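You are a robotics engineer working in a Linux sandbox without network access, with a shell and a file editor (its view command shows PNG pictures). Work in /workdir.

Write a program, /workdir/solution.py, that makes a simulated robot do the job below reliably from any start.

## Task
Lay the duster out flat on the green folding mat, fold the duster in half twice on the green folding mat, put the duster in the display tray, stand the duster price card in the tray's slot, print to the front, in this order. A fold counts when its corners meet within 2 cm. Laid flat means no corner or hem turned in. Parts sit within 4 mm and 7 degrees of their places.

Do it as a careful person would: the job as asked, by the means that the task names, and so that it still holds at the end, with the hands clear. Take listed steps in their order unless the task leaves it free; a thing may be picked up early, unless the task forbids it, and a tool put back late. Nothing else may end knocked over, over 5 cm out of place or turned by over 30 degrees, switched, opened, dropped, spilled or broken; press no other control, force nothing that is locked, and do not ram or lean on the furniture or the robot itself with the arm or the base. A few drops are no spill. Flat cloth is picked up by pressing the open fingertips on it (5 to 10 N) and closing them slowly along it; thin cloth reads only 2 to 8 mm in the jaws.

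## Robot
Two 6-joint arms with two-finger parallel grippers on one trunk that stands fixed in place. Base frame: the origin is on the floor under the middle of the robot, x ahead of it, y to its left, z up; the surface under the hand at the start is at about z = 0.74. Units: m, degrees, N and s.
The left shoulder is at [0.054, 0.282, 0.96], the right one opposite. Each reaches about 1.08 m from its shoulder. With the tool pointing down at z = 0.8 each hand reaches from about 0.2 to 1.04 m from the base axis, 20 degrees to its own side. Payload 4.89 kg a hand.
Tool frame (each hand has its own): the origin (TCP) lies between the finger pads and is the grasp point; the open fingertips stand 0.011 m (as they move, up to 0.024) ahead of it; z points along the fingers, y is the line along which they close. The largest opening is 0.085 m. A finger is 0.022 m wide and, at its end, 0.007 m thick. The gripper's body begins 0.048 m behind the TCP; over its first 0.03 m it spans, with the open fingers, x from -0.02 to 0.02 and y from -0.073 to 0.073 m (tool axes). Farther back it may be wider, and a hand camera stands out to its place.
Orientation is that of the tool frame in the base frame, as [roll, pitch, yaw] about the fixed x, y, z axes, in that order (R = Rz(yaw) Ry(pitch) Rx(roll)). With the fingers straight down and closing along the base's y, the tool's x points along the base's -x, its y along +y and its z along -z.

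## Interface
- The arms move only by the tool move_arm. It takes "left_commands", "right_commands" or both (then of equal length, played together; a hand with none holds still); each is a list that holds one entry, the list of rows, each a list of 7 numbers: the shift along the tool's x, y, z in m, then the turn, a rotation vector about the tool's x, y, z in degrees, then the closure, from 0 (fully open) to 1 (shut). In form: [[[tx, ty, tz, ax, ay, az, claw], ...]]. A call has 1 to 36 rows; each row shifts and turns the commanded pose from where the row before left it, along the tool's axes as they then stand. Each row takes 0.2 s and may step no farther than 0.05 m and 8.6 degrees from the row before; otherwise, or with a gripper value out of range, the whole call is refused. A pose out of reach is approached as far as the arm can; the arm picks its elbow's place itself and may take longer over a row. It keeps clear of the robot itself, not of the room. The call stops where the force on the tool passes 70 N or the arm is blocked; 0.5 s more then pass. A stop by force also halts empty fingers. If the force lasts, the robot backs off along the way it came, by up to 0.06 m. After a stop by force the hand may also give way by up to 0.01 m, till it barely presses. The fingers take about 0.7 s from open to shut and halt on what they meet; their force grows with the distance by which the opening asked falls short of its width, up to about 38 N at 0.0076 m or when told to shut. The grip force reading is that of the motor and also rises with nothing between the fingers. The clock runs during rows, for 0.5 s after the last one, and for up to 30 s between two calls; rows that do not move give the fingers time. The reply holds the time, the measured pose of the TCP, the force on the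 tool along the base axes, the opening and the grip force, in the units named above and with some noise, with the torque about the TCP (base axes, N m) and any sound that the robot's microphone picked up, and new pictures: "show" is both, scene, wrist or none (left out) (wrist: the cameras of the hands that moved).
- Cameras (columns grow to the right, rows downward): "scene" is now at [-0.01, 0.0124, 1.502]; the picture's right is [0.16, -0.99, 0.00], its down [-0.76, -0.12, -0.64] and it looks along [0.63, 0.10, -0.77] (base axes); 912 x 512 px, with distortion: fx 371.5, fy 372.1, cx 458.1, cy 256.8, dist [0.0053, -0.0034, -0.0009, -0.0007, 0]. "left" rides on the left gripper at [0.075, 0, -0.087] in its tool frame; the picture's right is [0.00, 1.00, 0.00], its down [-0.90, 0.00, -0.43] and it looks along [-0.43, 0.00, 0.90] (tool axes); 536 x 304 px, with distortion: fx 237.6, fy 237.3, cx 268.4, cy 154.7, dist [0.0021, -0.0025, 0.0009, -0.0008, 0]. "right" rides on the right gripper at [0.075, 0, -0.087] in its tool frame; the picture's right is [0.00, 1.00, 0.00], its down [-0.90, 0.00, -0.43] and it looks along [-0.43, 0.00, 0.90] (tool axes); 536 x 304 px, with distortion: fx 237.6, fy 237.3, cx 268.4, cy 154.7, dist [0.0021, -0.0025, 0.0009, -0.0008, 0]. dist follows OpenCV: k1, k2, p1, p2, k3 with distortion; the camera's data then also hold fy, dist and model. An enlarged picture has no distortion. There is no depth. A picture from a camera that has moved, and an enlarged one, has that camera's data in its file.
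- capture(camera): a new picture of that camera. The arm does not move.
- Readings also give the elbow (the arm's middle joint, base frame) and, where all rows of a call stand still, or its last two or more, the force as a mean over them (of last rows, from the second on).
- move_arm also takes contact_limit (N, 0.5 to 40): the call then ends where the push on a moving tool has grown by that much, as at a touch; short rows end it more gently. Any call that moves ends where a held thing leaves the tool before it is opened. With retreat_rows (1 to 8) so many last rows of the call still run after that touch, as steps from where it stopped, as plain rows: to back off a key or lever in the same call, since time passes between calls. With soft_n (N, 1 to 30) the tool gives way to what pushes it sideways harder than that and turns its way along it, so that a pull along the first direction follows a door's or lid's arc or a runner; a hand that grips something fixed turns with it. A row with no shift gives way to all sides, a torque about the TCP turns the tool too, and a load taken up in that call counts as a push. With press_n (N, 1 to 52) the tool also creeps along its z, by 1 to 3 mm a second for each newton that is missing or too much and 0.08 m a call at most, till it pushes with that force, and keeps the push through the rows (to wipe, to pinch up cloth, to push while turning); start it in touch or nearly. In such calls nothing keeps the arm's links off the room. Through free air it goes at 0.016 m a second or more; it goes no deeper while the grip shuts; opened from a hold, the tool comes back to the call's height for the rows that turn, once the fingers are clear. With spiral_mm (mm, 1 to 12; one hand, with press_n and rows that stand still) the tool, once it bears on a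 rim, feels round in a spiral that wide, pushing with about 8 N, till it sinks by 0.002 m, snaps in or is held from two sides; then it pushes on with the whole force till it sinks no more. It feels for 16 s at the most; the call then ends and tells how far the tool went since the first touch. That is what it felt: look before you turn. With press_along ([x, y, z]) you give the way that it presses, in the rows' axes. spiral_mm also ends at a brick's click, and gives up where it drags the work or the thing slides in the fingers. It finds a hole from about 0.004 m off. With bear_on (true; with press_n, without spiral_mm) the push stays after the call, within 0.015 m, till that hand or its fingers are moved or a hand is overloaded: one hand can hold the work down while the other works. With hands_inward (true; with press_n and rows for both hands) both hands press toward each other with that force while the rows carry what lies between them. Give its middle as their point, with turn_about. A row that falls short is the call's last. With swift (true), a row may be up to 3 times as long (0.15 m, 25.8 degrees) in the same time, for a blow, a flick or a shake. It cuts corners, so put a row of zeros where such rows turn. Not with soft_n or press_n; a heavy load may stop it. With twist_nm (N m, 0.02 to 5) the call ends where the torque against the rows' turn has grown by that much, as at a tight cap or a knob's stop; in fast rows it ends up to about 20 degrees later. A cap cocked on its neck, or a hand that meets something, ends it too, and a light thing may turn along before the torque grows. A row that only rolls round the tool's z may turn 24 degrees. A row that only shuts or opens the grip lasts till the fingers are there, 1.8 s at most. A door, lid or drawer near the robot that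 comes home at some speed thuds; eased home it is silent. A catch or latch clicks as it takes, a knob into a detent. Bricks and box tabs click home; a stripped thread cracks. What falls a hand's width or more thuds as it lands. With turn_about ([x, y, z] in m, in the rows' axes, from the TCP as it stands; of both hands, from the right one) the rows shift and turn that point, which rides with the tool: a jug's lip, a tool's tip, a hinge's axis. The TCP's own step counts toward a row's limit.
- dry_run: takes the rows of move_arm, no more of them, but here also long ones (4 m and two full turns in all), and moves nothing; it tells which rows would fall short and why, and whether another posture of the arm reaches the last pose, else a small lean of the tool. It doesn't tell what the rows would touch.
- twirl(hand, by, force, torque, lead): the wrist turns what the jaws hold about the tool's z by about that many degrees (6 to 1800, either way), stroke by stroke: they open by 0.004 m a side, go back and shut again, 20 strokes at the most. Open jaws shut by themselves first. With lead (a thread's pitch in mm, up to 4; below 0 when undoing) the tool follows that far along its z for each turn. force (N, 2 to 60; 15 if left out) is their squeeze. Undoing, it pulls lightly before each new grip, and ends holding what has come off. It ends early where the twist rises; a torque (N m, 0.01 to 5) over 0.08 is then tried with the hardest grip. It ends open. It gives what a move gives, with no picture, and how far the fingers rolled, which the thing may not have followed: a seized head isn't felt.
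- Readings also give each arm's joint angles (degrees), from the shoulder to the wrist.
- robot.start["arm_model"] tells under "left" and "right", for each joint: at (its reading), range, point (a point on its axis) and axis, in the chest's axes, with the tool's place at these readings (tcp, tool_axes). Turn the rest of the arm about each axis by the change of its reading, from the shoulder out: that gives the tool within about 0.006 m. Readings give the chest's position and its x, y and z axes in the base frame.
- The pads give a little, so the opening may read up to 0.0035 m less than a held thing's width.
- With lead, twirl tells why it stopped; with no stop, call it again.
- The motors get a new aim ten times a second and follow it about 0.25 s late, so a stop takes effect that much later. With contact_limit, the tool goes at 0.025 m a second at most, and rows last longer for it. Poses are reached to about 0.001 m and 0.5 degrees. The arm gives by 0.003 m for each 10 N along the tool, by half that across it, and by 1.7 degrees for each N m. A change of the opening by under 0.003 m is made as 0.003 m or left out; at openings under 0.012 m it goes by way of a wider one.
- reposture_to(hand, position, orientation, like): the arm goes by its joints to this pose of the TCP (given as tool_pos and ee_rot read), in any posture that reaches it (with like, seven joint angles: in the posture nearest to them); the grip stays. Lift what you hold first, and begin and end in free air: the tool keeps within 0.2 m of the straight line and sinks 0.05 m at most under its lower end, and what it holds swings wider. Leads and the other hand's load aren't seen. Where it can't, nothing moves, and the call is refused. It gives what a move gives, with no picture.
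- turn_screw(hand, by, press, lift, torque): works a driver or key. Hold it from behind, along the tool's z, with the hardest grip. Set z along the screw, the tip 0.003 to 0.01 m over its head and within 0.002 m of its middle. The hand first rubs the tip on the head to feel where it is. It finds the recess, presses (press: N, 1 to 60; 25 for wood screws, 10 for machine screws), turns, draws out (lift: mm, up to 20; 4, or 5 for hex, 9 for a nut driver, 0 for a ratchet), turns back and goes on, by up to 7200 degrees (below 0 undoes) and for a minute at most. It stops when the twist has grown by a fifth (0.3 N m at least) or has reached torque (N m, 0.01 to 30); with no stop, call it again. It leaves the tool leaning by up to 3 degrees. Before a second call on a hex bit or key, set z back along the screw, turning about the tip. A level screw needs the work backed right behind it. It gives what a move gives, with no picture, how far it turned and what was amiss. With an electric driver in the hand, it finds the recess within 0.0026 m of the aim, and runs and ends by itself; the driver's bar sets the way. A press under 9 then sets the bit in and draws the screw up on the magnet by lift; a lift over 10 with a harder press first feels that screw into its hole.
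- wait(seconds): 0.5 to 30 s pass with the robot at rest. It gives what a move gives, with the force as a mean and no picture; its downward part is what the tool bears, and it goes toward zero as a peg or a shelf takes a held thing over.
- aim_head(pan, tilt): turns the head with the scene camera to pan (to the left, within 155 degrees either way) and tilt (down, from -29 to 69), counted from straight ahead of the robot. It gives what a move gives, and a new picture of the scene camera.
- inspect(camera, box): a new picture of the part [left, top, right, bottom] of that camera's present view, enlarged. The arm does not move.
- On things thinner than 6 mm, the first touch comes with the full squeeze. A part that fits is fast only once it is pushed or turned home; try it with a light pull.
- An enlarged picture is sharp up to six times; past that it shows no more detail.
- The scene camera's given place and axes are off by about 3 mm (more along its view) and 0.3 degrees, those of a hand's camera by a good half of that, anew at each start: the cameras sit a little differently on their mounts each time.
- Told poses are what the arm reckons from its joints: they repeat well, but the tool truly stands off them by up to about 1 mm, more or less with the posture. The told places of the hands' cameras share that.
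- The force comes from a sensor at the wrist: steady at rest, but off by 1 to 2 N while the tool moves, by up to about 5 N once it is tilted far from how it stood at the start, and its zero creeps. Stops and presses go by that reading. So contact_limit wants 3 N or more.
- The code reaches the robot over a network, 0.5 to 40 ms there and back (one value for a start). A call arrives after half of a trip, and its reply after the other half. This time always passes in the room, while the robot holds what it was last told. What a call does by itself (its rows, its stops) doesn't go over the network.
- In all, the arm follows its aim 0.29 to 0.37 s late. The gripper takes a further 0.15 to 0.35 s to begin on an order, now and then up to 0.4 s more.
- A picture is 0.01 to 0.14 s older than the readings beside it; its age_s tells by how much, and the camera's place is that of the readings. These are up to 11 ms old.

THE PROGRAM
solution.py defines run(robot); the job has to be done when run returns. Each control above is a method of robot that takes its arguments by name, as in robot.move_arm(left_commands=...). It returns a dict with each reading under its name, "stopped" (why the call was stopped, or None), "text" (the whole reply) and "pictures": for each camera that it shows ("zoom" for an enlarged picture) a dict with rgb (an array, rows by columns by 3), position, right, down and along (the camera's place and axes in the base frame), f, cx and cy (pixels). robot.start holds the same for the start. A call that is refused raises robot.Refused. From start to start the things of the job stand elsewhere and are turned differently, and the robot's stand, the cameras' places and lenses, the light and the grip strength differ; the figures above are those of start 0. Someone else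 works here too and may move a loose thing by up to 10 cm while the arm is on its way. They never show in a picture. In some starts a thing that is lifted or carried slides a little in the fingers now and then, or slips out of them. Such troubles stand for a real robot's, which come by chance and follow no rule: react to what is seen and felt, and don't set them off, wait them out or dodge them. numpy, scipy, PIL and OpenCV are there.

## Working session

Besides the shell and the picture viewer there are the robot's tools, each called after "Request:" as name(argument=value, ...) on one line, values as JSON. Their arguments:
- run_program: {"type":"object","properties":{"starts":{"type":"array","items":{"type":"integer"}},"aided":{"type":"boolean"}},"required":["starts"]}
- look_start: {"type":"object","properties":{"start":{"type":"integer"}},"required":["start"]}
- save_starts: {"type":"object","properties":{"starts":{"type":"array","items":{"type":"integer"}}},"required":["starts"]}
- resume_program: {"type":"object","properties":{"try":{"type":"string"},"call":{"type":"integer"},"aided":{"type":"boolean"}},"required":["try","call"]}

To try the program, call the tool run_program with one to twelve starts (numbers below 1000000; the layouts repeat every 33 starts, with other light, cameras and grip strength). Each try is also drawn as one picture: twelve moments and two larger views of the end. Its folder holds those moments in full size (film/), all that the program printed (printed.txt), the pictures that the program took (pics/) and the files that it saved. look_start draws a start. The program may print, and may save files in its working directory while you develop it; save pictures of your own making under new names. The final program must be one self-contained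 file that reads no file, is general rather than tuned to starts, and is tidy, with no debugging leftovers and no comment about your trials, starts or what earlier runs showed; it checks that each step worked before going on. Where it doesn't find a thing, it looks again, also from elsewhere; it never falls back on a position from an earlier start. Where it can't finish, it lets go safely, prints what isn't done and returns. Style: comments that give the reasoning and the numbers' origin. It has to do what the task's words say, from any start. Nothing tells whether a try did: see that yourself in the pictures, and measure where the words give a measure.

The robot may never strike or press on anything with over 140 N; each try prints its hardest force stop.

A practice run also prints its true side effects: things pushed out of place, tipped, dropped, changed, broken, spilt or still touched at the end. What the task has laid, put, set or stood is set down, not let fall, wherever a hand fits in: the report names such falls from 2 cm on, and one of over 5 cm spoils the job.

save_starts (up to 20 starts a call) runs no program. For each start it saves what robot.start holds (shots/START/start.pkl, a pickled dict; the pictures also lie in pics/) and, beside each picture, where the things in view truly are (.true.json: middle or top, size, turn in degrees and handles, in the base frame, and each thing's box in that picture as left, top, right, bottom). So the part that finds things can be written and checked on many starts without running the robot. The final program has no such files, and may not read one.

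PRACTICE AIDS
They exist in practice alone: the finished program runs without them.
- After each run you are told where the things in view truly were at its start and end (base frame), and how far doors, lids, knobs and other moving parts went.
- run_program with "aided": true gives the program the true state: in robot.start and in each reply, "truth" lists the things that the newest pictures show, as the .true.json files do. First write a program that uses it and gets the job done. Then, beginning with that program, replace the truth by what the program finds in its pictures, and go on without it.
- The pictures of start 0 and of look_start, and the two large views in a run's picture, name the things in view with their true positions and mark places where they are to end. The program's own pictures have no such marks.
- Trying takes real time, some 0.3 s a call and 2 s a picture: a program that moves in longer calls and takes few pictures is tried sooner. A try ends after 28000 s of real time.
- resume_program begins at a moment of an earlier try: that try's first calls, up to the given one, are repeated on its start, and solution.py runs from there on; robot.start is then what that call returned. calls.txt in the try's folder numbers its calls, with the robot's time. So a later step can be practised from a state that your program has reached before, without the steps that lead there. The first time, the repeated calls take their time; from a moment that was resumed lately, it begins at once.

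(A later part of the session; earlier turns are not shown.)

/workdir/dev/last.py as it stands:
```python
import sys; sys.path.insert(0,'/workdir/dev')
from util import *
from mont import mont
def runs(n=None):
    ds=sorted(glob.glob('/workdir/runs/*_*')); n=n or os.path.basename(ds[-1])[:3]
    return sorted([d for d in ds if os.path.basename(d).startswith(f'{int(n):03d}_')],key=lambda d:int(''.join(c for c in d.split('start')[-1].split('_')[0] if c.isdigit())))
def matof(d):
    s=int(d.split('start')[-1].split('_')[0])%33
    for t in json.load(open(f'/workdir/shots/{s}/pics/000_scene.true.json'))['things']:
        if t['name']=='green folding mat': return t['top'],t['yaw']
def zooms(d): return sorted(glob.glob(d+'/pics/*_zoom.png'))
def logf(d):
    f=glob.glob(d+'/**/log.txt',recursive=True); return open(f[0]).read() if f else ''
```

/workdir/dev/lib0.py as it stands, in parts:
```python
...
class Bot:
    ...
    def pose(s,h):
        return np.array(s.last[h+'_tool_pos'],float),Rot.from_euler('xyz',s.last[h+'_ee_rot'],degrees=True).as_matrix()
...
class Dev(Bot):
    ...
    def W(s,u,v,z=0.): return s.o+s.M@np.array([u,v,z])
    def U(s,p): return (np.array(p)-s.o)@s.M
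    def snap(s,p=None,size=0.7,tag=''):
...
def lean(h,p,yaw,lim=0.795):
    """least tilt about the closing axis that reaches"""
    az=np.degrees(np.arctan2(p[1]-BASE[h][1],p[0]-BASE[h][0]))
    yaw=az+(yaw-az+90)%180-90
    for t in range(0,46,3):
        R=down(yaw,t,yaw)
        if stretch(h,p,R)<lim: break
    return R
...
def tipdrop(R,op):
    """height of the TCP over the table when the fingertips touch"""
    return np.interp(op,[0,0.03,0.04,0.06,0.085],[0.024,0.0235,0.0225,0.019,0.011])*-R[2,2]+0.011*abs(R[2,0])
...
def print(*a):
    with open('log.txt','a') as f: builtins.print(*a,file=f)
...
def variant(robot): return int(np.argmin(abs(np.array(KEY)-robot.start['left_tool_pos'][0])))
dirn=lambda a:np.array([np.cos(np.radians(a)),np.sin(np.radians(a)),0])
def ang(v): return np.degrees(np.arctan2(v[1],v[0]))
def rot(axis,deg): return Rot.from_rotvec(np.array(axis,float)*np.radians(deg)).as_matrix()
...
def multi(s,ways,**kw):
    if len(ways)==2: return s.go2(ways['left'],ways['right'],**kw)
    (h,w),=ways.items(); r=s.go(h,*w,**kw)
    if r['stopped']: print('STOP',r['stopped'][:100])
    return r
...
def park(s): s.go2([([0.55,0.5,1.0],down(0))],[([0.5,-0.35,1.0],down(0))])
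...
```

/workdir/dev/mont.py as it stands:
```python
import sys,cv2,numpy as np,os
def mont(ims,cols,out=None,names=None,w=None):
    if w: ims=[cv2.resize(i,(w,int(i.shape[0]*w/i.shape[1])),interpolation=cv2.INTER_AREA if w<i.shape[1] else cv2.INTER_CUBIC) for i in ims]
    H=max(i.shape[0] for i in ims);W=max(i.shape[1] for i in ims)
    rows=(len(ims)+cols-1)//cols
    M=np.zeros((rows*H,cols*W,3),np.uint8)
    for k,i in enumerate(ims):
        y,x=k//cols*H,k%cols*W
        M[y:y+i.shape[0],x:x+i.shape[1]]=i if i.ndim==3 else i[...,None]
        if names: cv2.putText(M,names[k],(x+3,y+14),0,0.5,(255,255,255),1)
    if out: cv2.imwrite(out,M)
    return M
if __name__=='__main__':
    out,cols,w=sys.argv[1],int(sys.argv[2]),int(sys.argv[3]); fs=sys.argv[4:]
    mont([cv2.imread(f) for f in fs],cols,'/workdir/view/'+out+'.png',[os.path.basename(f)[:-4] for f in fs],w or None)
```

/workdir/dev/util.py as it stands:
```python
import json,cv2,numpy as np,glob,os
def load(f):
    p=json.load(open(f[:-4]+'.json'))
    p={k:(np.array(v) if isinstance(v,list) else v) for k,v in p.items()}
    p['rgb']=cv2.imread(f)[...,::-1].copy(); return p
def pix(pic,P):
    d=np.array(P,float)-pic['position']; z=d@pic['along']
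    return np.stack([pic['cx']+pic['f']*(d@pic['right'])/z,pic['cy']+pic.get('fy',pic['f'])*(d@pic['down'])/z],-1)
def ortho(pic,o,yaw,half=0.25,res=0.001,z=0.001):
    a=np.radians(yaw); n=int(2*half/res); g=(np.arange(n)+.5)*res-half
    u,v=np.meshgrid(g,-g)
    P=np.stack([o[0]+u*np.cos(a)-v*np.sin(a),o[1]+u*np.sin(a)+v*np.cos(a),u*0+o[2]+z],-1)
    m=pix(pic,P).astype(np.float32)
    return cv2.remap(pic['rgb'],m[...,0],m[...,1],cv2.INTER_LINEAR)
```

View /workdir/view/a.png

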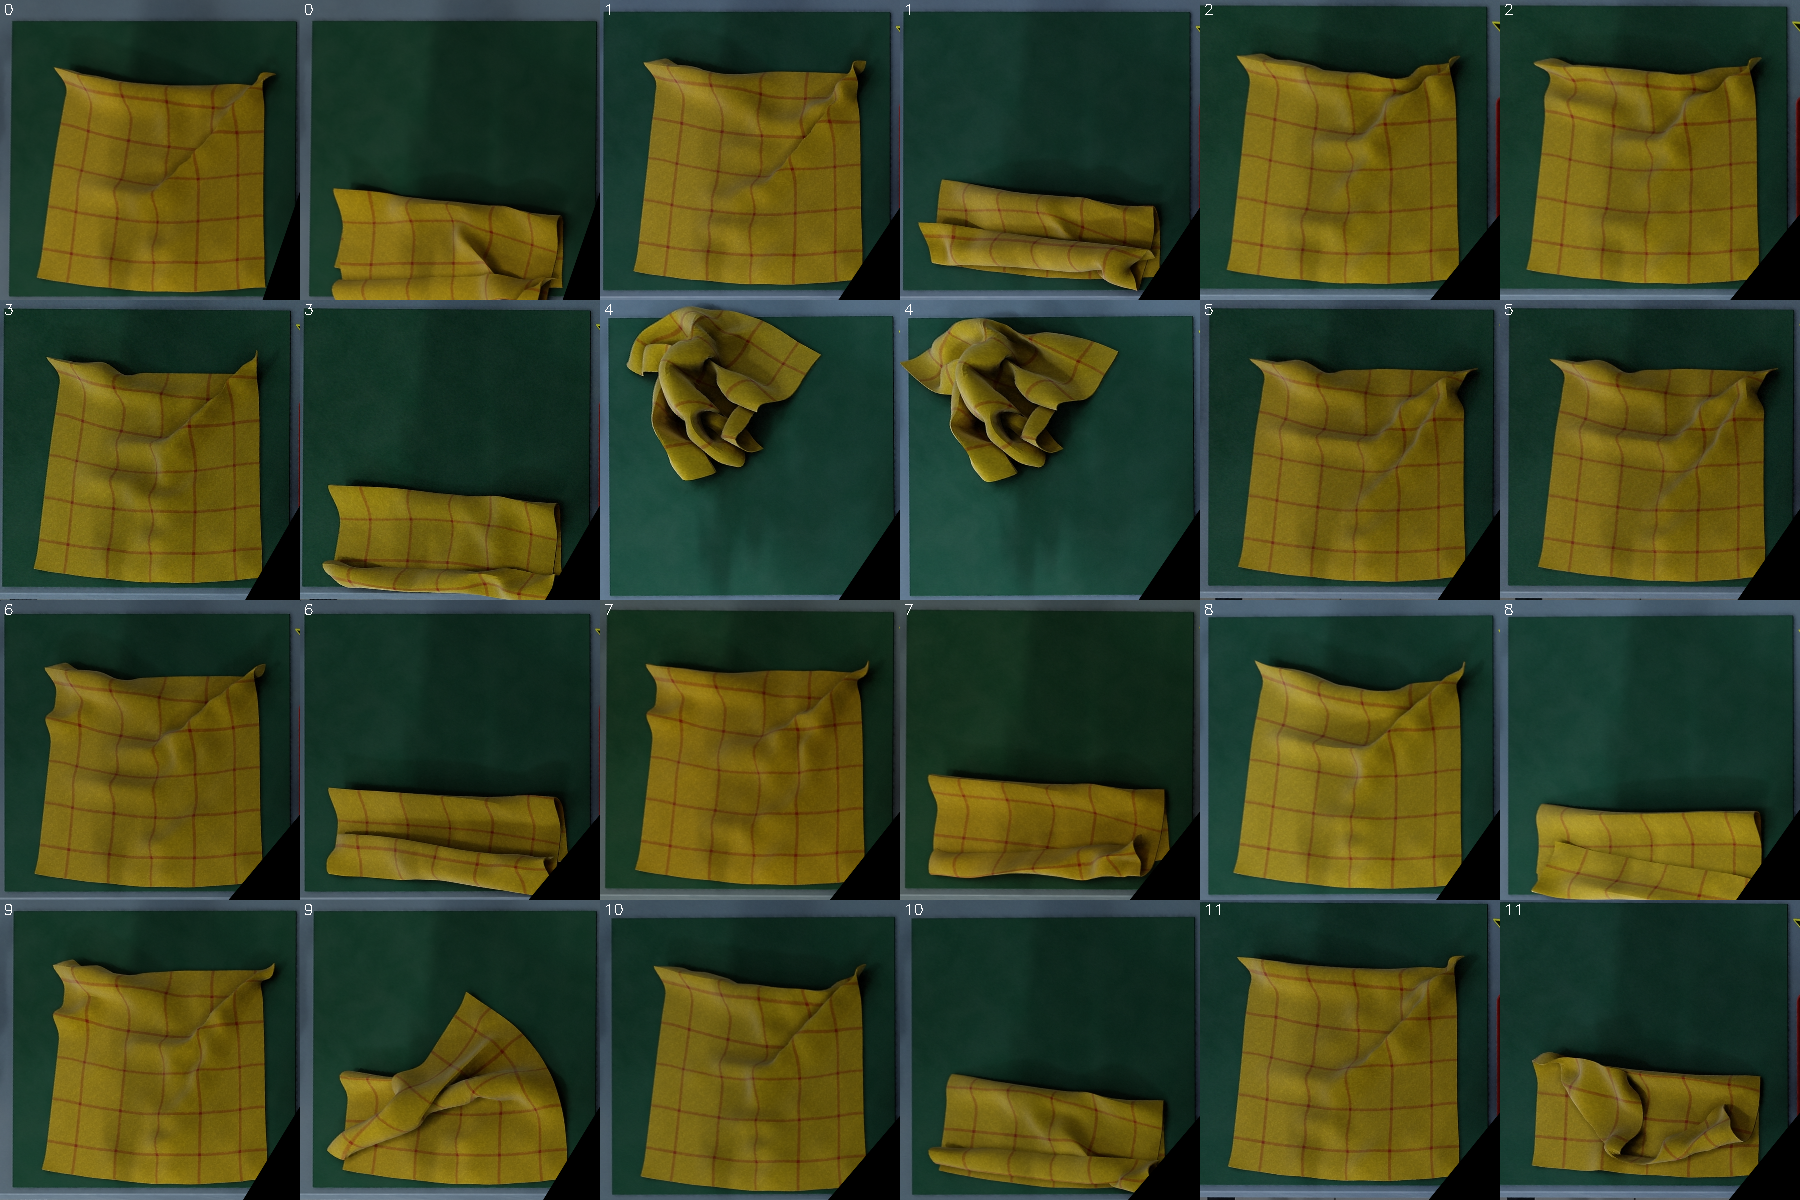

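```bash
cd /workdir; cat >> dev/lib0.py <<'E'
def still(s,hands,claws,**kw):
    """rows that change the closure; a hair of sideways shift keeps each at 0.2 s"""
    n=len(next(iter(claws.values())))
    cmd={h+'_commands':[[[0.0004*(-1)**i,0,0,0,0,0,float(c)] for i,c in enumerate(claws[h])]] for h in hands}
    s.last=s.r.move_arm(**cmd,**kw)
    for h in hands: s.claw[h]=float(claws[h][-1])
    return s.last
Bot.still=still
def grab(s,P,Rs,op=0.055,F=6,n=8,show='none',zup=0.0):
    c=1-op/0.085
    at=lambda h,z:[P[h][0],P[h][1],0.742+tipdrop(Rs[h],op)+z]
    s.multi({h:[(at(h,0.07),Rs[h],c),(at(h,0.025),Rs[h]),(at(h,0.002+zup),Rs[h],c,2)] for h in P})
    t=s.last['t']
    r=s.still(P,{h:[c]*4+list(np.linspace(c,1,n+1)[1:])+[1]*4 for h in P},press_n=F,show=show)
    st=r['stopped']
    if st: s.still(P,{h:[1]*6 for h in P},press_n=F)
    print('grab',round(s.last['t']-t,1),(st or '')[:50],[(s.last[h+'_grip_width'],s.last[h+'_grasp_force'],s.last[h+'_contact_force'][2],s.last[h+'_tool_pos'][2]) for h in P])
Dev.grab=grab
def tension(b):
    d=b.pose('right')[0]-b.pose('left')[0]; L=np.linalg.norm(d); d/=L
    return float((np.array(b.last['left_contact_force'])-b.last['right_contact_force'])@d/2),L,d
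def tauten(b,T,wmax=0.32):
    for i in range(10):
        f,L,d=tension(b); print('  taut',round(L,4),round(f,1))
        if f>T-0.7 or L>wmax: break
        e=0.012 if f<1.2 else min(0.012,(T-f)/500)
        b.multi({h:[(b.pose(h)[0]+s*d*e/2,None),(None,None,None,2)] for h,s in(('left',-1),('right',1))})
    return L
def layout0(b,kind='perp',d=0.018,T=3,ey=45,roll=0,back=0,rel='air',du=0.02,vend=0.13):
    oc=np.array(b.T['duster']['own_corners'])
    P={};Rs={}; S={'left':-1,'right':1}; op=0.055
    for h,i,bis in(('left',3,5),('right',2,192)):
        bis+=b.yaw
        if kind in('perp','omega'): P[h]=oc[i]+d*dirn(bis); yaw=bis; op=0.055 if kind=='perp' else 0.03
        else:
            a,c,op=(0.012,0.012,0.06) if kind=='edgeu' else (0.03,0.006,0.045)
            P[h]=oc[i]+a*dirn(bis-S[h]*45)+c*dirn(bis+S[h]*45); yaw=bis+S[h]*45
        Rs[h]=lean(h,P[h]+[0,0,0.02],yaw,0.805)
    b.grab(P,Rs,op)
    eu=b.M[:,0]
    Re={h:rot(eu,roll)@lean(h,b.W(du+S[h]*0.145,vend,0.03),b.yaw+90-S[h]*ey,0.80) for h in H}
    def at(v,z,w): return {h:[(b.W(du+S[h]*w,v,z),Re[h])] for h in H}
    b.multi({h:[(P[h]+[0,0,0.10],Rs[h])]+at(-0.05,0.38,0.125)[h]+at(-0.28,0.38,0.13)[h] for h in H},step=0.04)
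    w=tauten(b,T)/2
    b.multi({h:at(-0.28,0.08,w)[h]+at(-0.15,0.05,w)[h] for h in H},step=0.04)
    b.multi({h:at(vend-0.015+2*back,0.045,w)[h]+at(vend,0.026,w)[h] for h in H},step=0.03); print(tension(b)[:2],[b.last[h+'_grip_width'] for h in H])
    if rel=='air': b.multi({h:[(None,None,0.4,1),(b.W(du+S[h]*w,vend,0.10),None)] for h in H})
    else:
        b.still(H,{h:[1]*4 for h in H},press_n=4)
        o=0.012 if kind=='edgeo' else 0
        b.multi({h:[(b.pose(h)[0]+S[h]*eu*(o+0.001),None,1-op/0.085,6),(None,None,None,2)] for h in H},press_n=4)
        b.multi({h:[(b.pose(h)[0]+0.08*Z,None)] for h in H})
    b.park()
def foldpath(p,q,R0,R1,hmax=0.06,hend=0.008,slope=0.4,step=0.02):
    L=np.linalg.norm(q-p); n=int(L/step); rv=Rot.from_matrix(R1@R0.T).as_rotvec(); w=[]
    for a in np.linspace(0,1,n+1)[1:]:
        R=Rot.from_rotvec(rv*min(1,a/0.7)).as_matrix()@R0
        h=min(0.012+1.2*a*L,hmax,hend+slope*(1-a)*L)
        w.append((p+(q-p)*a+Z*(h+tipdrop(R,0)),R))
    return w
E
cat > dev/e7.py <<'E'
LAY=[dict(),dict(T=6),dict(d=.01),dict(d=.01,T=6),dict(ey=90),dict(ey=0),dict(d=.014,roll=25),dict(d=.014,rel='press'),dict(d=.014,back=0.012),
 dict(kind='omega',d=.025,rel='press'),dict(kind='edgeu',ey=0),dict(kind='edgeo',ey=0,rel='press')]
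VAR=[('perp',.015,0,0),('perp',.015,90,0),('perp',.015,45,0),('perp',.008,0,0),('perp',.008,45,0),('perp',.008,90,0),
('edgev',.012,0,0),('edgev',.008,0,30),('edgeu',.012,0,0),('edgeu',.012,0,-35),('along',.025,90,0),('perp',.015,45,-35)]
def run(robot):
    b=Dev(robot); t=time.time(); k=variant(robot); kind,d,yw,roll=VAR[k]; print(k,LAY[k],VAR[k])
    layout0(b,**LAY[k])
    b.snap(size=0.66)
    oc=b.oc.copy(); oc[:,2]=0.742
    eu=oc[1]-oc[0]; eu/=np.linalg.norm(eu); ev=np.cross(Z,eu)
    S={'left':-1,'right':1}; src={'left':oc[0],'right':oc[1]}; dst={h:src[h]+0.31*ev for h in H}
    P={};Rs={};Q={};Re={}; op=0.06
    for h in H:
        s=S[h]
        if kind in('perp','along'):
            off=(-s*eu+ev)*d/2**.5; yaw=ang(off)+(90 if kind=='along' else 0); op=0.055 if kind=='perp' else 0.07
        elif kind=='edgev': off=(-s*eu+ev)*d; yaw=ang(eu)
        elif kind=='edgeu': off=(-s*eu+ev)*d; yaw=ang(ev)
        P[h]=src[h]+off; Rs[h]=lean(h,P[h]+[0,0,0.02],yaw,0.81)
        Q[h]=dst[h]+off-2*(off@ev)*ev
        Re[h]=rot(eu,roll)@rot(Z,s*yw)@Rs[h]
        if kind=='edgeu' and roll: Rs[h]=rot(eu,-roll)@Rs[h]
    b.grab(P,Rs,op)
    b.multi({h:foldpath(P[h],Q[h],Rs[h],Re[h]) for h in H},show='wrist'); print(tension(b)[:2],[b.last[h+'_grip_width'] for h in H],[b.U(b.pose(h)[0])-b.U(Q[h]) for h in H])
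    b.multi({h:[(None,None,0.6,1),(Q[h]+Z*0.12,None)] for h in P})
    b.park()
    b.snap(size=0.66)
    print('gaps',b.U(b.oc[0])-b.U(dst['left']),b.U(b.oc[1])-b.U(dst['right']),'t',b.last['t'],'real',time.time()-t)
E
cat dev/lib0.py dev/e7.py > solution.py
cat > dev/s2.py <<'E'
from last import *
ims=[];nm=[]
n=int(sys.argv[1]) if len(sys.argv)>1 else 2
for k,d in enumerate(runs()):
    L=logf(d).splitlines()
    print('\n'.join(L) if k==0 else '\n'.join(l[:130] for l in L if not l.startswith(('  taut','grab'))or 'stopped' in l))
    z=zooms(d)
    for i in range(n): ims.append(ortho(load(z[i]),*matof(d),half=0.21,res=0.0013)[...,::-1] if i<len(z) else np.zeros((10,10,3),np.uint8)); nm.append(str(k))
mont(ims,6,'/workdir/view/a.png',nm)
E
```

```text
(no output)
```

Request:
run_program(starts=[33,66,99,132,165,198,231,264,297,330,363,396], aided=true)

```text
start 33: the program ran to its end; ended at 58 s after 17 calls; force stops 0; side effects: none; picture: runs/012_start33/film.png
truly, at the start (base frame, m): duster middle [0.859, 0.192, 0.759], its own corners [[0.842, 0.275, 0.743], [0.771, 0.186, 0.743], [0.803, 0.039, 0.743], [0.993, 0.248, 0.743]], 41% lying open; green folding mat top [0.776, 0.206, 0.742], turned -135.0 degrees; tray top [0.497, 0.005, 0.744], turned -135.0 degrees; duster price card middle [0.64, -0.088, 0.782], turned -139.0 degrees; card stand middle [0.641, -0.089, 0.752], turned -139.0 degrees; travel bottle middle [0.893, 0.493, 0.793], turned -163.0 degrees; display tray middle [0.502, 0.001, 0.765], turned -135.0 degrees; price ticket middle [0.981, 0.447, 0.808], turned -135.0 degrees; travel bottle middle [0.936, 0.556, 0.793], turned -150.0 degrees
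truly, at the end (base frame, m): duster middle [0.771, 0.204, 0.747], its own corners [[0.818, 0.402, 0.743], [0.572, 0.241, 0.743], [0.745, -0.015, 0.754], [0.963, 0.18, 0.743]], 82% lying open; green folding mat top [0.776, 0.206, 0.742], turned -135.0 degrees; tray top [0.497, 0.005, 0.744], turned -135.0 degrees; duster price card middle [0.64, -0.088, 0.782], turned -139.0 degrees; card stand middle [0.641, -0.089, 0.752], turned -139.0 degrees; travel bottle middle [0.893, 0.493, 0.793], turned -163.0 degrees; display tray middle [0.502, 0.001, 0.765], turned -135.0 degrees; travel bottle middle [0.936, 0.556, 0.793], turned -150.0 degrees

start 66: the program ran to its end; ended at 55 s after 16 calls; force stops 0; side effects: none; picture: runs/012_start66/film.png
truly, at the start (base frame, m): duster middle [0.859, 0.192, 0.759], its own corners [[0.842, 0.275, 0.743], [0.771, 0.186, 0.743], [0.803, 0.039, 0.743], [0.993, 0.248, 0.743]], 41% lying open; green folding mat top [0.776, 0.206, 0.742], turned -135.0 degrees; tray top [0.497, 0.005, 0.744], turned -135.0 degrees; duster price card middle [0.64, -0.088, 0.782], turned -139.0 degrees; card stand middle [0.641, -0.089, 0.752], turned -139.0 degrees; display tray middle [0.502, 0.001, 0.765], turned -135.0 degrees; travel bottle middle [0.893, 0.493, 0.793], turned -163.0 degrees; price ticket middle [0.981, 0.447, 0.808], turned -135.0 degrees
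truly, at the end (base frame, m): duster middle [0.767, 0.206, 0.745], its own corners [[0.764, 0.412, 0.745], [0.56, 0.235, 0.743], [0.746, -0.015, 0.751], [0.967, 0.197, 0.743]], 88% lying open; green folding mat top [0.776, 0.206, 0.742], turned -135.0 degrees; tray top [0.497, 0.005, 0.744], turned -135.0 degrees; duster price card middle [0.64, -0.088, 0.782], turned -139.0 degrees; card stand middle [0.641, -0.089, 0.752], turned -139.0 degrees; travel bottle middle [0.893, 0.493, 0.793], turned -163.0 degrees; display tray middle [0.502, 0.001, 0.765], turned -135.0 degrees; travel bottle middle [0.936, 0.556, 0.793], turned -150.0 degrees

start 99: the program ran to its end; ended at 58 s after 19 calls; force stops 0; side effects: none; picture: runs/012_start99/film.png
truly, at the start (base frame, m): duster middle [0.859, 0.192, 0.759], its own corners [[0.842, 0.275, 0.743], [0.771, 0.186, 0.743], [0.803, 0.039, 0.743], [0.993, 0.248, 0.743]], 41% lying open; green folding mat top [0.776, 0.206, 0.742], turned -135.0 degrees; tray top [0.497, 0.005, 0.744], turned -135.0 degrees; duster price card middle [0.64, -0.088, 0.782], turned -139.0 degrees; card stand middle [0.641, -0.089, 0.752], turned -139.0 degrees; display tray middle [0.502, 0.001, 0.765], turned -135.0 degrees
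truly, at the end (base frame, m): duster middle [0.809, 0.173, 0.746], its own corners [[0.974, 0.216, 0.765], [0.669, 0.264, 0.743], [0.743, -0.013, 0.748], [0.963, 0.206, 0.743]], 59% lying open; green folding mat top [0.776, 0.206, 0.742], turned -135.0 degrees; tray top [0.497, 0.005, 0.744], turned -135.0 degrees; duster price card middle [0.64, -0.088, 0.782], turned -139.0 degrees; card stand middle [0.641, -0.089, 0.752], turned -139.0 degrees; travel bottle middle [0.893, 0.493, 0.793], turned -163.0 degrees; display tray middle [0.502, 0.001, 0.765], turned -135.0 degrees; travel bottle middle [0.936, 0.556, 0.793], turned -150.0 degrees

start 132: the program ran to its end; ended at 60 s after 19 calls; force stops 0; side effects: none; picture: runs/012_start132/film.png
truly, at the start (base frame, m): duster middle [0.859, 0.192, 0.759], its own corners [[0.842, 0.275, 0.743], [0.771, 0.186, 0.743], [0.803, 0.039, 0.743], [0.993, 0.248, 0.743]], 41% lying open; green folding mat top [0.776, 0.206, 0.742], turned -135.0 degrees; tray top [0.497, 0.005, 0.744], turned -135.0 degrees; duster price card middle [0.64, -0.088, 0.782], turned -139.0 degrees; card stand middle [0.641, -0.089, 0.752], turned -139.0 degrees; display tray middle [0.502, 0.001, 0.765], turned -135.0 degrees
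truly, at the end (base frame, m): duster middle [0.832, 0.127, 0.745], its own corners [[1.008, 0.177, 0.755], [0.791, -0.049, 0.748], [0.748, -0.015, 0.747], [0.962, 0.204, 0.743]], 54% lying open; green folding mat top [0.776, 0.206, 0.742], turned -135.0 degrees; tray top [0.497, 0.005, 0.744], turned -135.0 degrees; duster price card middle [0.64, -0.088, 0.782], turned -139.0 degrees; card stand middle [0.641, -0.089, 0.752], turned -139.0 degrees; travel bottle middle [0.893, 0.493, 0.793], turned -163.0 degrees; display tray middle [0.502, 0.001, 0.765], turned -135.0 degrees; travel bottle middle [0.936, 0.556, 0.793], turned -150.0 degrees

start 165: the program ran to its end; ended at 54 s after 16 calls; force stops 0; side effects: none; picture: runs/012_start165/film.png
truly, at the start (base frame, m): duster middle [0.859, 0.192, 0.759], its own corners [[0.842, 0.275, 0.743], [0.771, 0.186, 0.743], [0.803, 0.039, 0.743], [0.993, 0.248, 0.743]], 41% lying open; green folding mat top [0.776, 0.206, 0.742], turned -135.0 degrees; tray top [0.497, 0.005, 0.744], turned -135.0 degrees; duster price card middle [0.64, -0.088, 0.782], turned -139.0 degrees; card stand middle [0.641, -0.089, 0.752], turned -139.0 degrees; display tray middle [0.502, 0.001, 0.765], turned -135.0 degrees; travel bottle middle [0.893, 0.493, 0.793], turned -163.0 degrees; price ticket middle [0.981, 0.447, 0.808], turned -135.0 degrees; travel bottle middle [0.936, 0.556, 0.793], turned -150.0 degrees
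truly, at the end (base frame, m): duster middle [0.822, 0.135, 0.747], its own corners [[0.943, 0.23, 0.77], [0.778, -0.023, 0.752], [0.754, -0.027, 0.743], [0.961, 0.207, 0.743]], 46% lying open; green folding mat top [0.776, 0.206, 0.742], turned -135.0 degrees; tray top [0.497, 0.005, 0.744], turned -135.0 degrees; duster price card middle [0.64, -0.088, 0.782], turned -139.0 degrees; card stand middle [0.641, -0.089, 0.752], turned -139.0 degrees; travel bottle middle [0.893, 0.493, 0.793], turned -163.0 degrees; display tray middle [0.502, 0.001, 0.765], turned -135.0 degrees; travel bottle middle [0.936, 0.556, 0.793], turned -150.0 degrees

start 198: the program ran to its end; ended at 51 s after 15 calls; force stops 0; side effects: none; picture: runs/012_start198/film.png
truly, at the start (base frame, m): duster middle [0.859, 0.192, 0.759], its own corners [[0.842, 0.275, 0.743], [0.771, 0.186, 0.743], [0.803, 0.039, 0.743], [0.993, 0.248, 0.743]], 41% lying open; green folding mat top [0.776, 0.206, 0.742], turned -135.0 degrees; tray top [0.497, 0.005, 0.744], turned -135.0 degrees; duster price card middle [0.64, -0.088, 0.782], turned -139.0 degrees; card stand middle [0.641, -0.089, 0.752], turned -139.0 degrees; display tray middle [0.502, 0.001, 0.765], turned -135.0 degrees; travel bottle middle [0.893, 0.493, 0.793], turned -163.0 degrees; price ticket middle [0.981, 0.447, 0.808], turned -135.0 degrees; travel bottle middle [0.936, 0.556, 0.793], turned -150.0 degrees
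truly, at the end (base frame, m): duster middle [0.846, 0.117, 0.749], its own corners [[0.953, 0.244, 0.75], [0.84, -0.034, 0.749], [0.749, -0.021, 0.751], [0.968, 0.194, 0.743]], 41% lying open; green folding mat top [0.776, 0.206, 0.742], turned -135.0 degrees; tray top [0.497, 0.005, 0.744], turned -135.0 degrees; duster price card middle [0.64, -0.088, 0.782], turned -139.0 degrees; card stand middle [0.641, -0.089, 0.752], turned -139.0 degrees; travel bottle middle [0.893, 0.493, 0.793], turned -163.0 degrees; display tray middle [0.502, 0.001, 0.765], turned -135.0 degrees; travel bottle middle [0.936, 0.556, 0.793], turned -150.0 degrees

start 231: the program ran to its end; ended at 58 s after 18 calls; force stops 0; side effects: none; picture: runs/012_start231/film.png
truly, at the start (base frame, m): duster middle [0.859, 0.192, 0.759], its own corners [[0.842, 0.275, 0.743], [0.771, 0.186, 0.743], [0.803, 0.039, 0.743], [0.993, 0.248, 0.743]], 41% lying open; green folding mat top [0.776, 0.206, 0.742], turned -135.0 degrees; tray top [0.497, 0.005, 0.744], turned -135.0 degrees; duster price card middle [0.64, -0.088, 0.782], turned -139.0 degrees; travel bottle middle [0.893, 0.493, 0.793], turned -163.0 degrees; card stand middle [0.641, -0.089, 0.752], turned -139.0 degrees; price ticket middle [0.981, 0.447, 0.808], turned -135.0 degrees; travel bottle middle [0.936, 0.556, 0.793], turned -150.0 degrees; display tray middle [0.502, 0.001, 0.765], turned -135.0 degrees; price ticket middle [1.042, 0.508, 0.808], turned -135.0 degrees; travel bottle middle [0.999, 0.599, 0.793], turned -95.0 degrees
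truly, at the end (base frame, m): duster middle [0.82, 0.147, 0.746], its own corners [[0.951, 0.24, 0.749], [0.72, 0.024, 0.746], [0.746, -0.012, 0.749], [0.976, 0.191, 0.743]], 45% lying open; green folding mat top [0.776, 0.206, 0.742], turned -135.0 degrees; tray top [0.497, 0.005, 0.744], turned -135.0 degrees; duster price card middle [0.64, -0.088, 0.782], turned -139.0 degrees; card stand middle [0.641, -0.089, 0.752], turned -139.0 degrees; travel bottle middle [0.893, 0.493, 0.793], turned -163.0 degrees; display tray middle [0.502, 0.001, 0.765], turned -135.0 degrees; travel bottle middle [0.936, 0.556, 0.793], turned -150.0 degrees

start 264: the program ran to its end; ended at 58 s after 18 calls; force stops 0; side effects: none; picture: runs/012_start264/film.png
truly, at the start (base frame, m): duster middle [0.859, 0.192, 0.759], its own corners [[0.842, 0.275, 0.743], [0.771, 0.186, 0.743], [0.803, 0.039, 0.743], [0.993, 0.248, 0.743]], 41% lying open; green folding mat top [0.776, 0.206, 0.742], turned -135.0 degrees; tray top [0.497, 0.005, 0.744], turned -135.0 degrees; duster price card middle [0.64, -0.088, 0.782], turned -139.0 degrees; card stand middle [0.641, -0.089, 0.752], turned -139.0 degrees; display tray middle [0.502, 0.001, 0.765], turned -135.0 degrees
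truly, at the end (base frame, m): duster middle [0.761, 0.211, 0.746], its own corners [[0.817, 0.385, 0.748], [0.554, 0.242, 0.743], [0.746, -0.009, 0.751], [0.966, 0.209, 0.743]], 84% lying open; green folding mat top [0.776, 0.206, 0.742], turned -135.0 degrees; tray top [0.497, 0.005, 0.744], turned -135.0 degrees; duster price card middle [0.64, -0.088, 0.782], turned -139.0 degrees; card stand middle [0.641, -0.089, 0.752], turned -139.0 degrees; travel bottle middle [0.893, 0.493, 0.793], turned -163.0 degrees; display tray middle [0.502, 0.001, 0.765], turned -135.0 degrees; travel bottle middle [0.936, 0.556, 0.793], turned -150.0 degrees

start 297: the program ran to its end; ended at 53 s after 16 calls; force stops 0; side effects: none; picture: runs/012_start297/film.png
truly, at the start (base frame, m): duster middle [0.859, 0.192, 0.759], its own corners [[0.842, 0.275, 0.743], [0.771, 0.186, 0.743], [0.803, 0.039, 0.743], [0.993, 0.248, 0.743]], 41% lying open; green folding mat top [0.776, 0.206, 0.742], turned -135.0 degrees; tray top [0.497, 0.005, 0.744], turned -135.0 degrees; duster price card middle [0.64, -0.088, 0.782], turned -139.0 degrees; card stand middle [0.641, -0.089, 0.752], turned -139.0 degrees; display tray middle [0.502, 0.001, 0.765], turned -135.0 degrees
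truly, at the end (base frame, m): duster middle [0.768, 0.199, 0.745], its own corners [[0.788, 0.417, 0.744], [0.556, 0.204, 0.743], [0.749, -0.006, 0.761], [0.968, 0.184, 0.743]], 88% lying open; green folding mat top [0.776, 0.206, 0.742], turned -135.0 degrees; tray top [0.497, 0.005, 0.744], turned -135.0 degrees; duster price card middle [0.64, -0.088, 0.782], turned -139.0 degrees; card stand middle [0.641, -0.089, 0.752], turned -139.0 degrees; travel bottle middle [0.893, 0.493, 0.793], turned -163.0 degrees; display tray middle [0.502, 0.001, 0.765], turned -135.0 degrees; travel bottle middle [0.936, 0.556, 0.793], turned -150.0 degrees

start 330: the program ran to its end; ended at 53 s after 18 calls; force stops 0; side effects: none; picture: runs/012_start330/film.png
truly, at the start (base frame, m): duster middle [0.859, 0.192, 0.759], its own corners [[0.842, 0.275, 0.743], [0.771, 0.186, 0.743], [0.803, 0.039, 0.743], [0.993, 0.248, 0.743]], 41% lying open; green folding mat top [0.776, 0.206, 0.742], turned -135.0 degrees; tray top [0.497, 0.005, 0.744], turned -135.0 degrees; duster price card middle [0.64, -0.088, 0.782], turned -139.0 degrees; card stand middle [0.641, -0.089, 0.752], turned -139.0 degrees; display tray middle [0.502, 0.001, 0.765], turned -135.0 degrees
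truly, at the end (base frame, m): duster middle [0.795, 0.199, 0.748], its own corners [[0.912, 0.327, 0.745], [0.622, 0.269, 0.743], [0.751, -0.014, 0.746], [0.969, 0.191, 0.743]], 73% lying open; green folding mat top [0.776, 0.206, 0.742], turned -135.0 degrees; tray top [0.497, 0.005, 0.744], turned -135.0 degrees; duster price card middle [0.64, -0.088, 0.782], turned -139.0 degrees; card stand middle [0.641, -0.089, 0.752], turned -139.0 degrees; travel bottle middle [0.893, 0.493, 0.793], turned -163.0 degrees; display tray middle [0.502, 0.001, 0.765], turned -135.0 degrees; travel bottle middle [0.936, 0.556, 0.793], turned -150.0 degrees

start 363: the program ran to its end; ended at 56 s after 20 calls; force stops 0; side effects: none; picture: runs/012_start363/film.png
truly, at the start (base frame, m): duster middle [0.859, 0.192, 0.759], its own corners [[0.842, 0.275, 0.743], [0.771, 0.186, 0.743], [0.803, 0.039, 0.743], [0.993, 0.248, 0.743]], 41% lying open; green folding mat top [0.776, 0.206, 0.742], turned -135.0 degrees; tray top [0.497, 0.005, 0.744], turned -135.0 degrees; duster price card middle [0.64, -0.088, 0.782], turned -139.0 degrees; card stand middle [0.641, -0.089, 0.752], turned -139.0 degrees; display tray middle [0.502, 0.001, 0.765], turned -135.0 degrees
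truly, at the end (base frame, m): duster middle [0.871, 0.275, 0.763], its own corners [[0.778, 0.378, 0.743], [0.8, 0.256, 0.744], [0.921, 0.225, 0.743], [0.974, 0.211, 0.743]], 24% lying open; green folding mat top [0.776, 0.206, 0.742], turned -135.0 degrees; tray top [0.497, 0.005, 0.744], turned -135.0 degrees; duster price card middle [0.64, -0.088, 0.782], turned -139.0 degrees; card stand middle [0.641, -0.089, 0.752], turned -139.0 degrees; travel bottle middle [0.893, 0.493, 0.793], turned -163.0 degrees; display tray middle [0.502, 0.001, 0.765], turned -135.0 degrees; travel bottle middle [0.936, 0.556, 0.793], turned -150.0 degrees

start 396: the program ran to its end; ended at 71 s after 25 calls; force stops 0; side effects: none; picture: runs/012_start396/film.png
truly, at the start (base frame, m): duster middle [0.859, 0.192, 0.759], its own corners [[0.842, 0.275, 0.743], [0.771, 0.186, 0.743], [0.803, 0.039, 0.743], [0.993, 0.248, 0.743]], 41% lying open; green folding mat top [0.776, 0.206, 0.742], turned -135.0 degrees; tray top [0.497, 0.005, 0.744], turned -135.0 degrees; duster price card middle [0.64, -0.088, 0.782], turned -139.0 degrees; card stand middle [0.641, -0.089, 0.752], turned -139.0 degrees; display tray middle [0.502, 0.001, 0.765], turned -135.0 degrees; travel bottle middle [0.893, 0.493, 0.793], turned -163.0 degrees; price ticket middle [0.981, 0.447, 0.808], turned -135.0 degrees; travel bottle middle [0.936, 0.556, 0.793], turned -150.0 degrees
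truly, at the end (base frame, m): duster middle [0.857, 0.313, 0.76], its own corners [[0.771, 0.374, 0.743], [0.787, 0.231, 0.752], [0.93, 0.427, 0.741], [0.963, 0.206, 0.743]], 26% lying open; green folding mat top [0.776, 0.206, 0.742], turned -135.0 degrees; tray top [0.497, 0.005, 0.744], turned -135.0 degrees; duster price card middle [0.64, -0.088, 0.782], turned -139.0 degrees; card stand middle [0.641, -0.089, 0.752], turned -139.0 degrees; travel bottle middle [0.893, 0.493, 0.793], turned -163.0 degrees; display tray middle [0.502, 0.001, 0.765], turned -135.0 degrees; travel bottle middle [0.936, 0.556, 0.793], turned -150.0 degrees
```

```bash
cd /workdir; python3 dev/s2.py
```

```text
0 {} ('perp', 0.015, 0, 0)
grab 15.6  [(0.002, 39.6, 6.3, 0.7683), (0.0024, 40.2, 6.3, 0.7672)]
  taut 0.2599 0.5
  taut 0.2719 1.2
  taut 0.2753 1.7
  taut 0.2776 2.5
(2.686673407407241, np.float64(0.2757015415263397)) [0.0024, 0.0024]
 open 0.93 top 0.022 [-0.162 -0.144  0.004] [ 0.156 -0.158  0.001] [0.171 0.14  0.022] [-0.113  0.151  0.001] [0.299 0.318 0.3   0.285]
grab 7.4  [(0.002, 39.6, 5.4, 0.7673), (0.0, 32.2, 5.6, 0.7673)]
STOP stopped in row 3 (right hand): the held thing left the tool; the commanded pose is now the measured 
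(0.03724031125140083, np.float64(0.2980641038434518)) [0.002, 0.0] [array([-0.012, -0.237,  0.081]), array([-0.011, -0.236,  0.08 ])]
 open 0.82 top 0.036 [-0.168 -0.109  0.001] [ 0.12  -0.169  0.001] [0.178 0.134 0.012] [-0.114  0.151  0.001] [0.265 0.294 0.309 0.293]
gaps [-0.021 -0.275  0.001] [-0.051 -0.32   0.001] t 58.3 real 191.55486702919006
1 {'T': 6} ('perp', 0.015, 90, 0)
(4.733756588478545, np.float64(0.28256416970309595)) [0.0024, 0.0024]
 open 0.92 top 0.021 [-0.162 -0.142  0.004] [ 0.154 -0.158  0.001] [0.168 0.144 0.012] [-0.129  0.141  0.001] [0.286 0.317 0.303 0
STOP stopped in row 3 (right hand): the held thing left the tool; the commanded pose is now the measured 
(0.13606529732620218, np.float64(0.2972837365211895)) [0.002, 0.0] [array([-0.015, -0.26 ,  0.067]), array([-0.012, -0.259,  0.066
 open 0.88 top 0.027 [-0.137 -0.154  0.003] [ 0.132 -0.173  0.001] [0.177 0.135 0.009] [-0.129  0.141  0.001] [0.296 0.27  0.312 0
gaps [ 0.009 -0.322  0.003] [-0.038 -0.324  0.001] t 54.9 real 183.65805053710938
2 {'d': 0.01} ('perp', 0.015, 45, 0)
(2.791665847094157, np.float64(0.30802038893553785)) [0.0023, 0.0021]
 open 0.94 top 0.02 [-0.158 -0.151  0.004] [ 0.159 -0.168  0.001] [0.174 0.137 0.007] [-0.131  0.127  0.001] [0.279 0.317 0.305 0.
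grab 10.5 stopped in row 9 (left hand): the held thing left  [(0.0037, 7.7, 5.8, 0.7673), (0.0, 18.6, 6.1, 0.7668)]
(0.09015264189644616, np.float64(0.2977727489210522)) [0.0023, 0.0] [array([-0.002, -0.02 ,  0.038]), array([-0.   ,  0.   ,  0.02
 open 0.59 top 0.023 [-0.147  0.133  0.023] [ 0.035 -0.117  0.001] [0.178 0.132 0.006] [-0.132  0.132  0.001] [0.027 0.31  0.287 0
gaps [-0.006 -0.026  0.023] [-0.141 -0.259  0.001] t 58.4 real 203.3746256828308
3 {'d': 0.01, 'T': 6} ('perp', 0.008, 0, 0)
(5.585549022430578, np.float64(0.3094306384312969)) [0.0021, 0.0021]
 open 0.95 top 0.02 [-0.156 -0.155  0.004] [ 0.161 -0.169  0.001] [0.176 0.134 0.011] [-0.13   0.133  0.001] [0.289 0.317 0.303 0.
(0.4544817826221646, np.float64(0.3049737201792967)) [0.0017, 0.0013] [array([ 0.   , -0.023,  0.039]), array([-0.  ,  0.  ,  0.03
 open 0.54 top 0.023 [-0.144  0.185  0.013] [0.17  0.191 0.006] [0.176 0.136 0.005] [-0.13   0.133  0.001] [0.055 0.313 0.055 0.30
gaps [-0.001  0.03   0.013] [-0.005  0.05   0.006] t 60.3 real 207.87338185310364
4 {'ey': 90} ('perp', 0.008, 45, 0)
(2.0542865583957393, np.float64(0.28800996510537613)) [0.0023, 0.002]
 open 0.93 top 0.02 [-0.14  -0.15   0.004] [ 0.175 -0.144  0.001] [0.179 0.146 0.001] [-0.134  0.131  0.001] [0.281 0.315 0.29  0.
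(0.46504848588896863, np.float64(0.30269962008565526)) [0.0016, 0.0016] [array([ 0.002, -0.03 ,  0.042]), array([ 0.001, -0.021,  
 open 0.46 top 0.028 [-0.135  0.101  0.028] [0.161 0.163 0.01 ] [0.18  0.149 0.001] [-0.132  0.13   0.001] [0.04  0.303 0.026 0.31
gaps [ 0.011 -0.059  0.028] [-0.008 -0.003  0.01 ] t 54.4 real 183.94331455230713
5 {'ey': 0} ('perp', 0.008, 90, 0)
(3.852910623437741, np.float64(0.25894319840459223)) [0.0024, 0.0028]
 open 0.79 top 0.03 [-0.107 -0.131  0.002] [ 0.2   -0.057  0.001] [0.179 0.136 0.004] [-0.127  0.146  0.001] [0.278 0.316 0.195 0.
grab 7.0 stopped in row 7 (right hand): the held thing left [(0.0018, 26.4, 4.4, 0.766), (0.0018, 27.4, 7.1, 0.7656)]
(0.15774578843277123, np.float64(0.3038749907445494)) [0.0018, 0.001] [array([ 0.014, -0.056,  0.051]), array([ 0.009, -0.041,  0.
 open 0.41 top 0.036 [-0.152  0.098  0.008] [0.124 0.215 0.007] [0.18  0.141 0.009] [-0.127  0.144  0.001] [0.053 0.3   0.092 0.30
gaps [ 0.027 -0.072  0.008] [-0.003 -0.029  0.007] t 51.1 real 186.37870907783508
6 {'d': 0.014, 'roll': 25} ('edgev', 0.012, 0, 0)
(2.254785996841526, np.float64(0.2863132026295679)) [0.0025, 0.0025]
 open 0.91 top 0.023 [-0.165 -0.136  0.001] [ 0.151 -0.161  0.001] [0.165 0.148 0.02 ] [-0.128  0.155  0.001] [0.293 0.317 0.309 0
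(0.7131655520711919, np.float64(0.2931647489040931)) [0.0025, 0.0025] [array([-0.003, -0.033,  0.039]), array([-0.002, -0.022,  0.
 open 0.45 top 0.022 [-0.148  0.1    0.007] [0.168 0.089 0.004] [0.175 0.133 0.007] [-0.131  0.152  0.001] [0.055 0.316 0.045 0.30
gaps [-0.007 -0.074  0.007] [-0.007 -0.059  0.004] t 58.2 real 208.64267015457153
7 {'d': 0.014, 'rel': 'press'} ('edgev', 0.008, 0, 30)
(5.6962480228038075, np.float64(0.2852526774633325)) [0.0024, 0.0024]
 open 0.95 top 0.018 [-0.158 -0.146  0.004] [ 0.158 -0.17   0.001] [0.176 0.139 0.009] [-0.13   0.133  0.001] [0.281 0.317 0.31  0
STOP stopped in row 3 (right hand): the held thing left the tool; the commanded pose is now the measured 
(-0.335478972536419, np.float64(0.3010918962708894)) [0.0024, 0.0] [array([-0.018, -0.241,  0.08 ]), array([-0.018, -0.241,  0.08 
 open 0.84 top 0.039 [-0.156 -0.098  0.006] [ 0.132 -0.182  0.001] [0.173 0.131 0.009] [-0.136  0.132  0.001] [0.231 0.299 0.316 0
gaps [-0.021 -0.26   0.006] [-0.05  -0.322  0.001] t 58.1 real 195.00777792930603
8 {'d': 0.014, 'back': 0.012} ('edgeu', 0.012, 0, 0)
(4.9079959997628535, np.float64(0.28143564095544116)) [0.0023, 0.0023]
 open 0.89 top 0.021 [-0.158 -0.141  0.004] [ 0.158 -0.156  0.001] [0.169 0.131 0.019] [-0.12   0.151  0.001] [0.294 0.316 0.287 0
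STOP stopped in row 3 (right hand): the held thing left the tool; the commanded pose is now the measured 
(-0.2257890135020202, np.float64(0.2929283359458419)) [0.0, 0.0] [array([-0.011, -0.239,  0.082]), array([-0.011, -0.239,  0.08 ])
 open 0.88 top 0.021 [-0.158 -0.141  0.002] [ 0.157 -0.154  0.001] [0.169 0.131 0.019] [-0.12   0.151  0.001] [0.294 0.315 0.286 0
gaps [-0.015 -0.31   0.002] [-0.016 -0.308  0.001] t 52.8 real 166.200336933136
9 {'kind': 'omega', 'd': 0.025, 'rel': 'press'} ('edgeu', 0.012, 0, -35)
(9.637412184286807, np.float64(0.270409208423086)) [0.0027, 0.0024]
 open 0.93 top 0.021 [-0.159 -0.141  0.004] [ 0.157 -0.161  0.001] [0.172 0.151 0.005] [-0.126  0.147  0.001] [0.29  0.317 0.312 0
grab 5.2 stopped in row 6 (left hand): the held thing left  [(0.0024, 38.6, 5.4, 0.7682), (0.0, 30.1, 7.8, 0.769)]
(0.9890174080511424, np.float64(0.29453981055198636)) [0.0024, 0.0] [array([-0.009, -0.125,  0.082]), array([-0.007, -0.122,  0.08
 open 0.73 top 0.039 [-0.182  0.011  0.003] [ 0.064 -0.153  0.001] [0.173 0.138 0.004] [-0.126  0.147  0.001] [0.147 0.296 0.311 0
gaps [-0.043 -0.158  0.003] [-0.113 -0.302  0.001] t 53.2 real 184.23157811164856
10 {'kind': 'edgeu', 'ey': 0} ('along', 0.025, 90, 0)
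STOP stopped in row 7 (right hand): the held thing left the tool; the commanded pose is now the measured 
(0.13699219245387312, np.float64(0.32520101475856444)) [0.0025, 0.0]
 open 0.24 top 0.055 [-0.123 -0.12   0.001] [-0.052 -0.018  0.002] [-0.116  0.089  0.001] [-0.144  0.136  0.001] [0.257 0.124 0.12
(0.1571685650045181, np.float64(0.18387900913372357)) [0.0, 0.0] [array([ 0.23 , -0.18 ,  0.067]), array([ 0.298, -0.112,  0.079])
 open 0.24 top 0.055 [-0.123 -0.12   0.001] [-0.052 -0.018  0.002] [-0.116  0.089  0.001] [-0.144  0.136  0.001] [0.257 0.124 0.12
gaps [ 0.255 -0.177  0.001] [ 0.255 -0.177  0.002] t 56.2 real 185.03979802131653
11 {'kind': 'edgeo', 'ey': 0, 'rel': 'press'} ('perp', 0.015, 45, -35)
STOP stopped in row 3 (right hand): the held thing left the tool; the commanded pose is now the measured 
(-0.7784087283735612, np.float64(0.3299423434480637)) [0.0015, 0.0]
 open 0.26 top 0.059 [-0.081 -0.122  0.001] [-0.025 -0.015  0.008] [-0.266 -0.048 -0.001] [-0.136  0.131  0.001] [0.259 0.121 0.24
(0.04797027351717366, np.float64(0.10100004950493835)) [0.002, 0.0041] [array([ 0.237, -0.124,  0.059]), array([ 0.248, -0.131,  0
 open 0.26 top 0.056 [-0.115 -0.122  0.001] [-0.025 -0.01   0.01 ] [-0.265 -0.047 -0.001] [-0.132  0.132  0.001] [0.255 0.144 0.24
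gaps [ 0.24  -0.144  0.001] [ 0.274 -0.139  0.01 ] t 71.3 real 270.6553285121918
```

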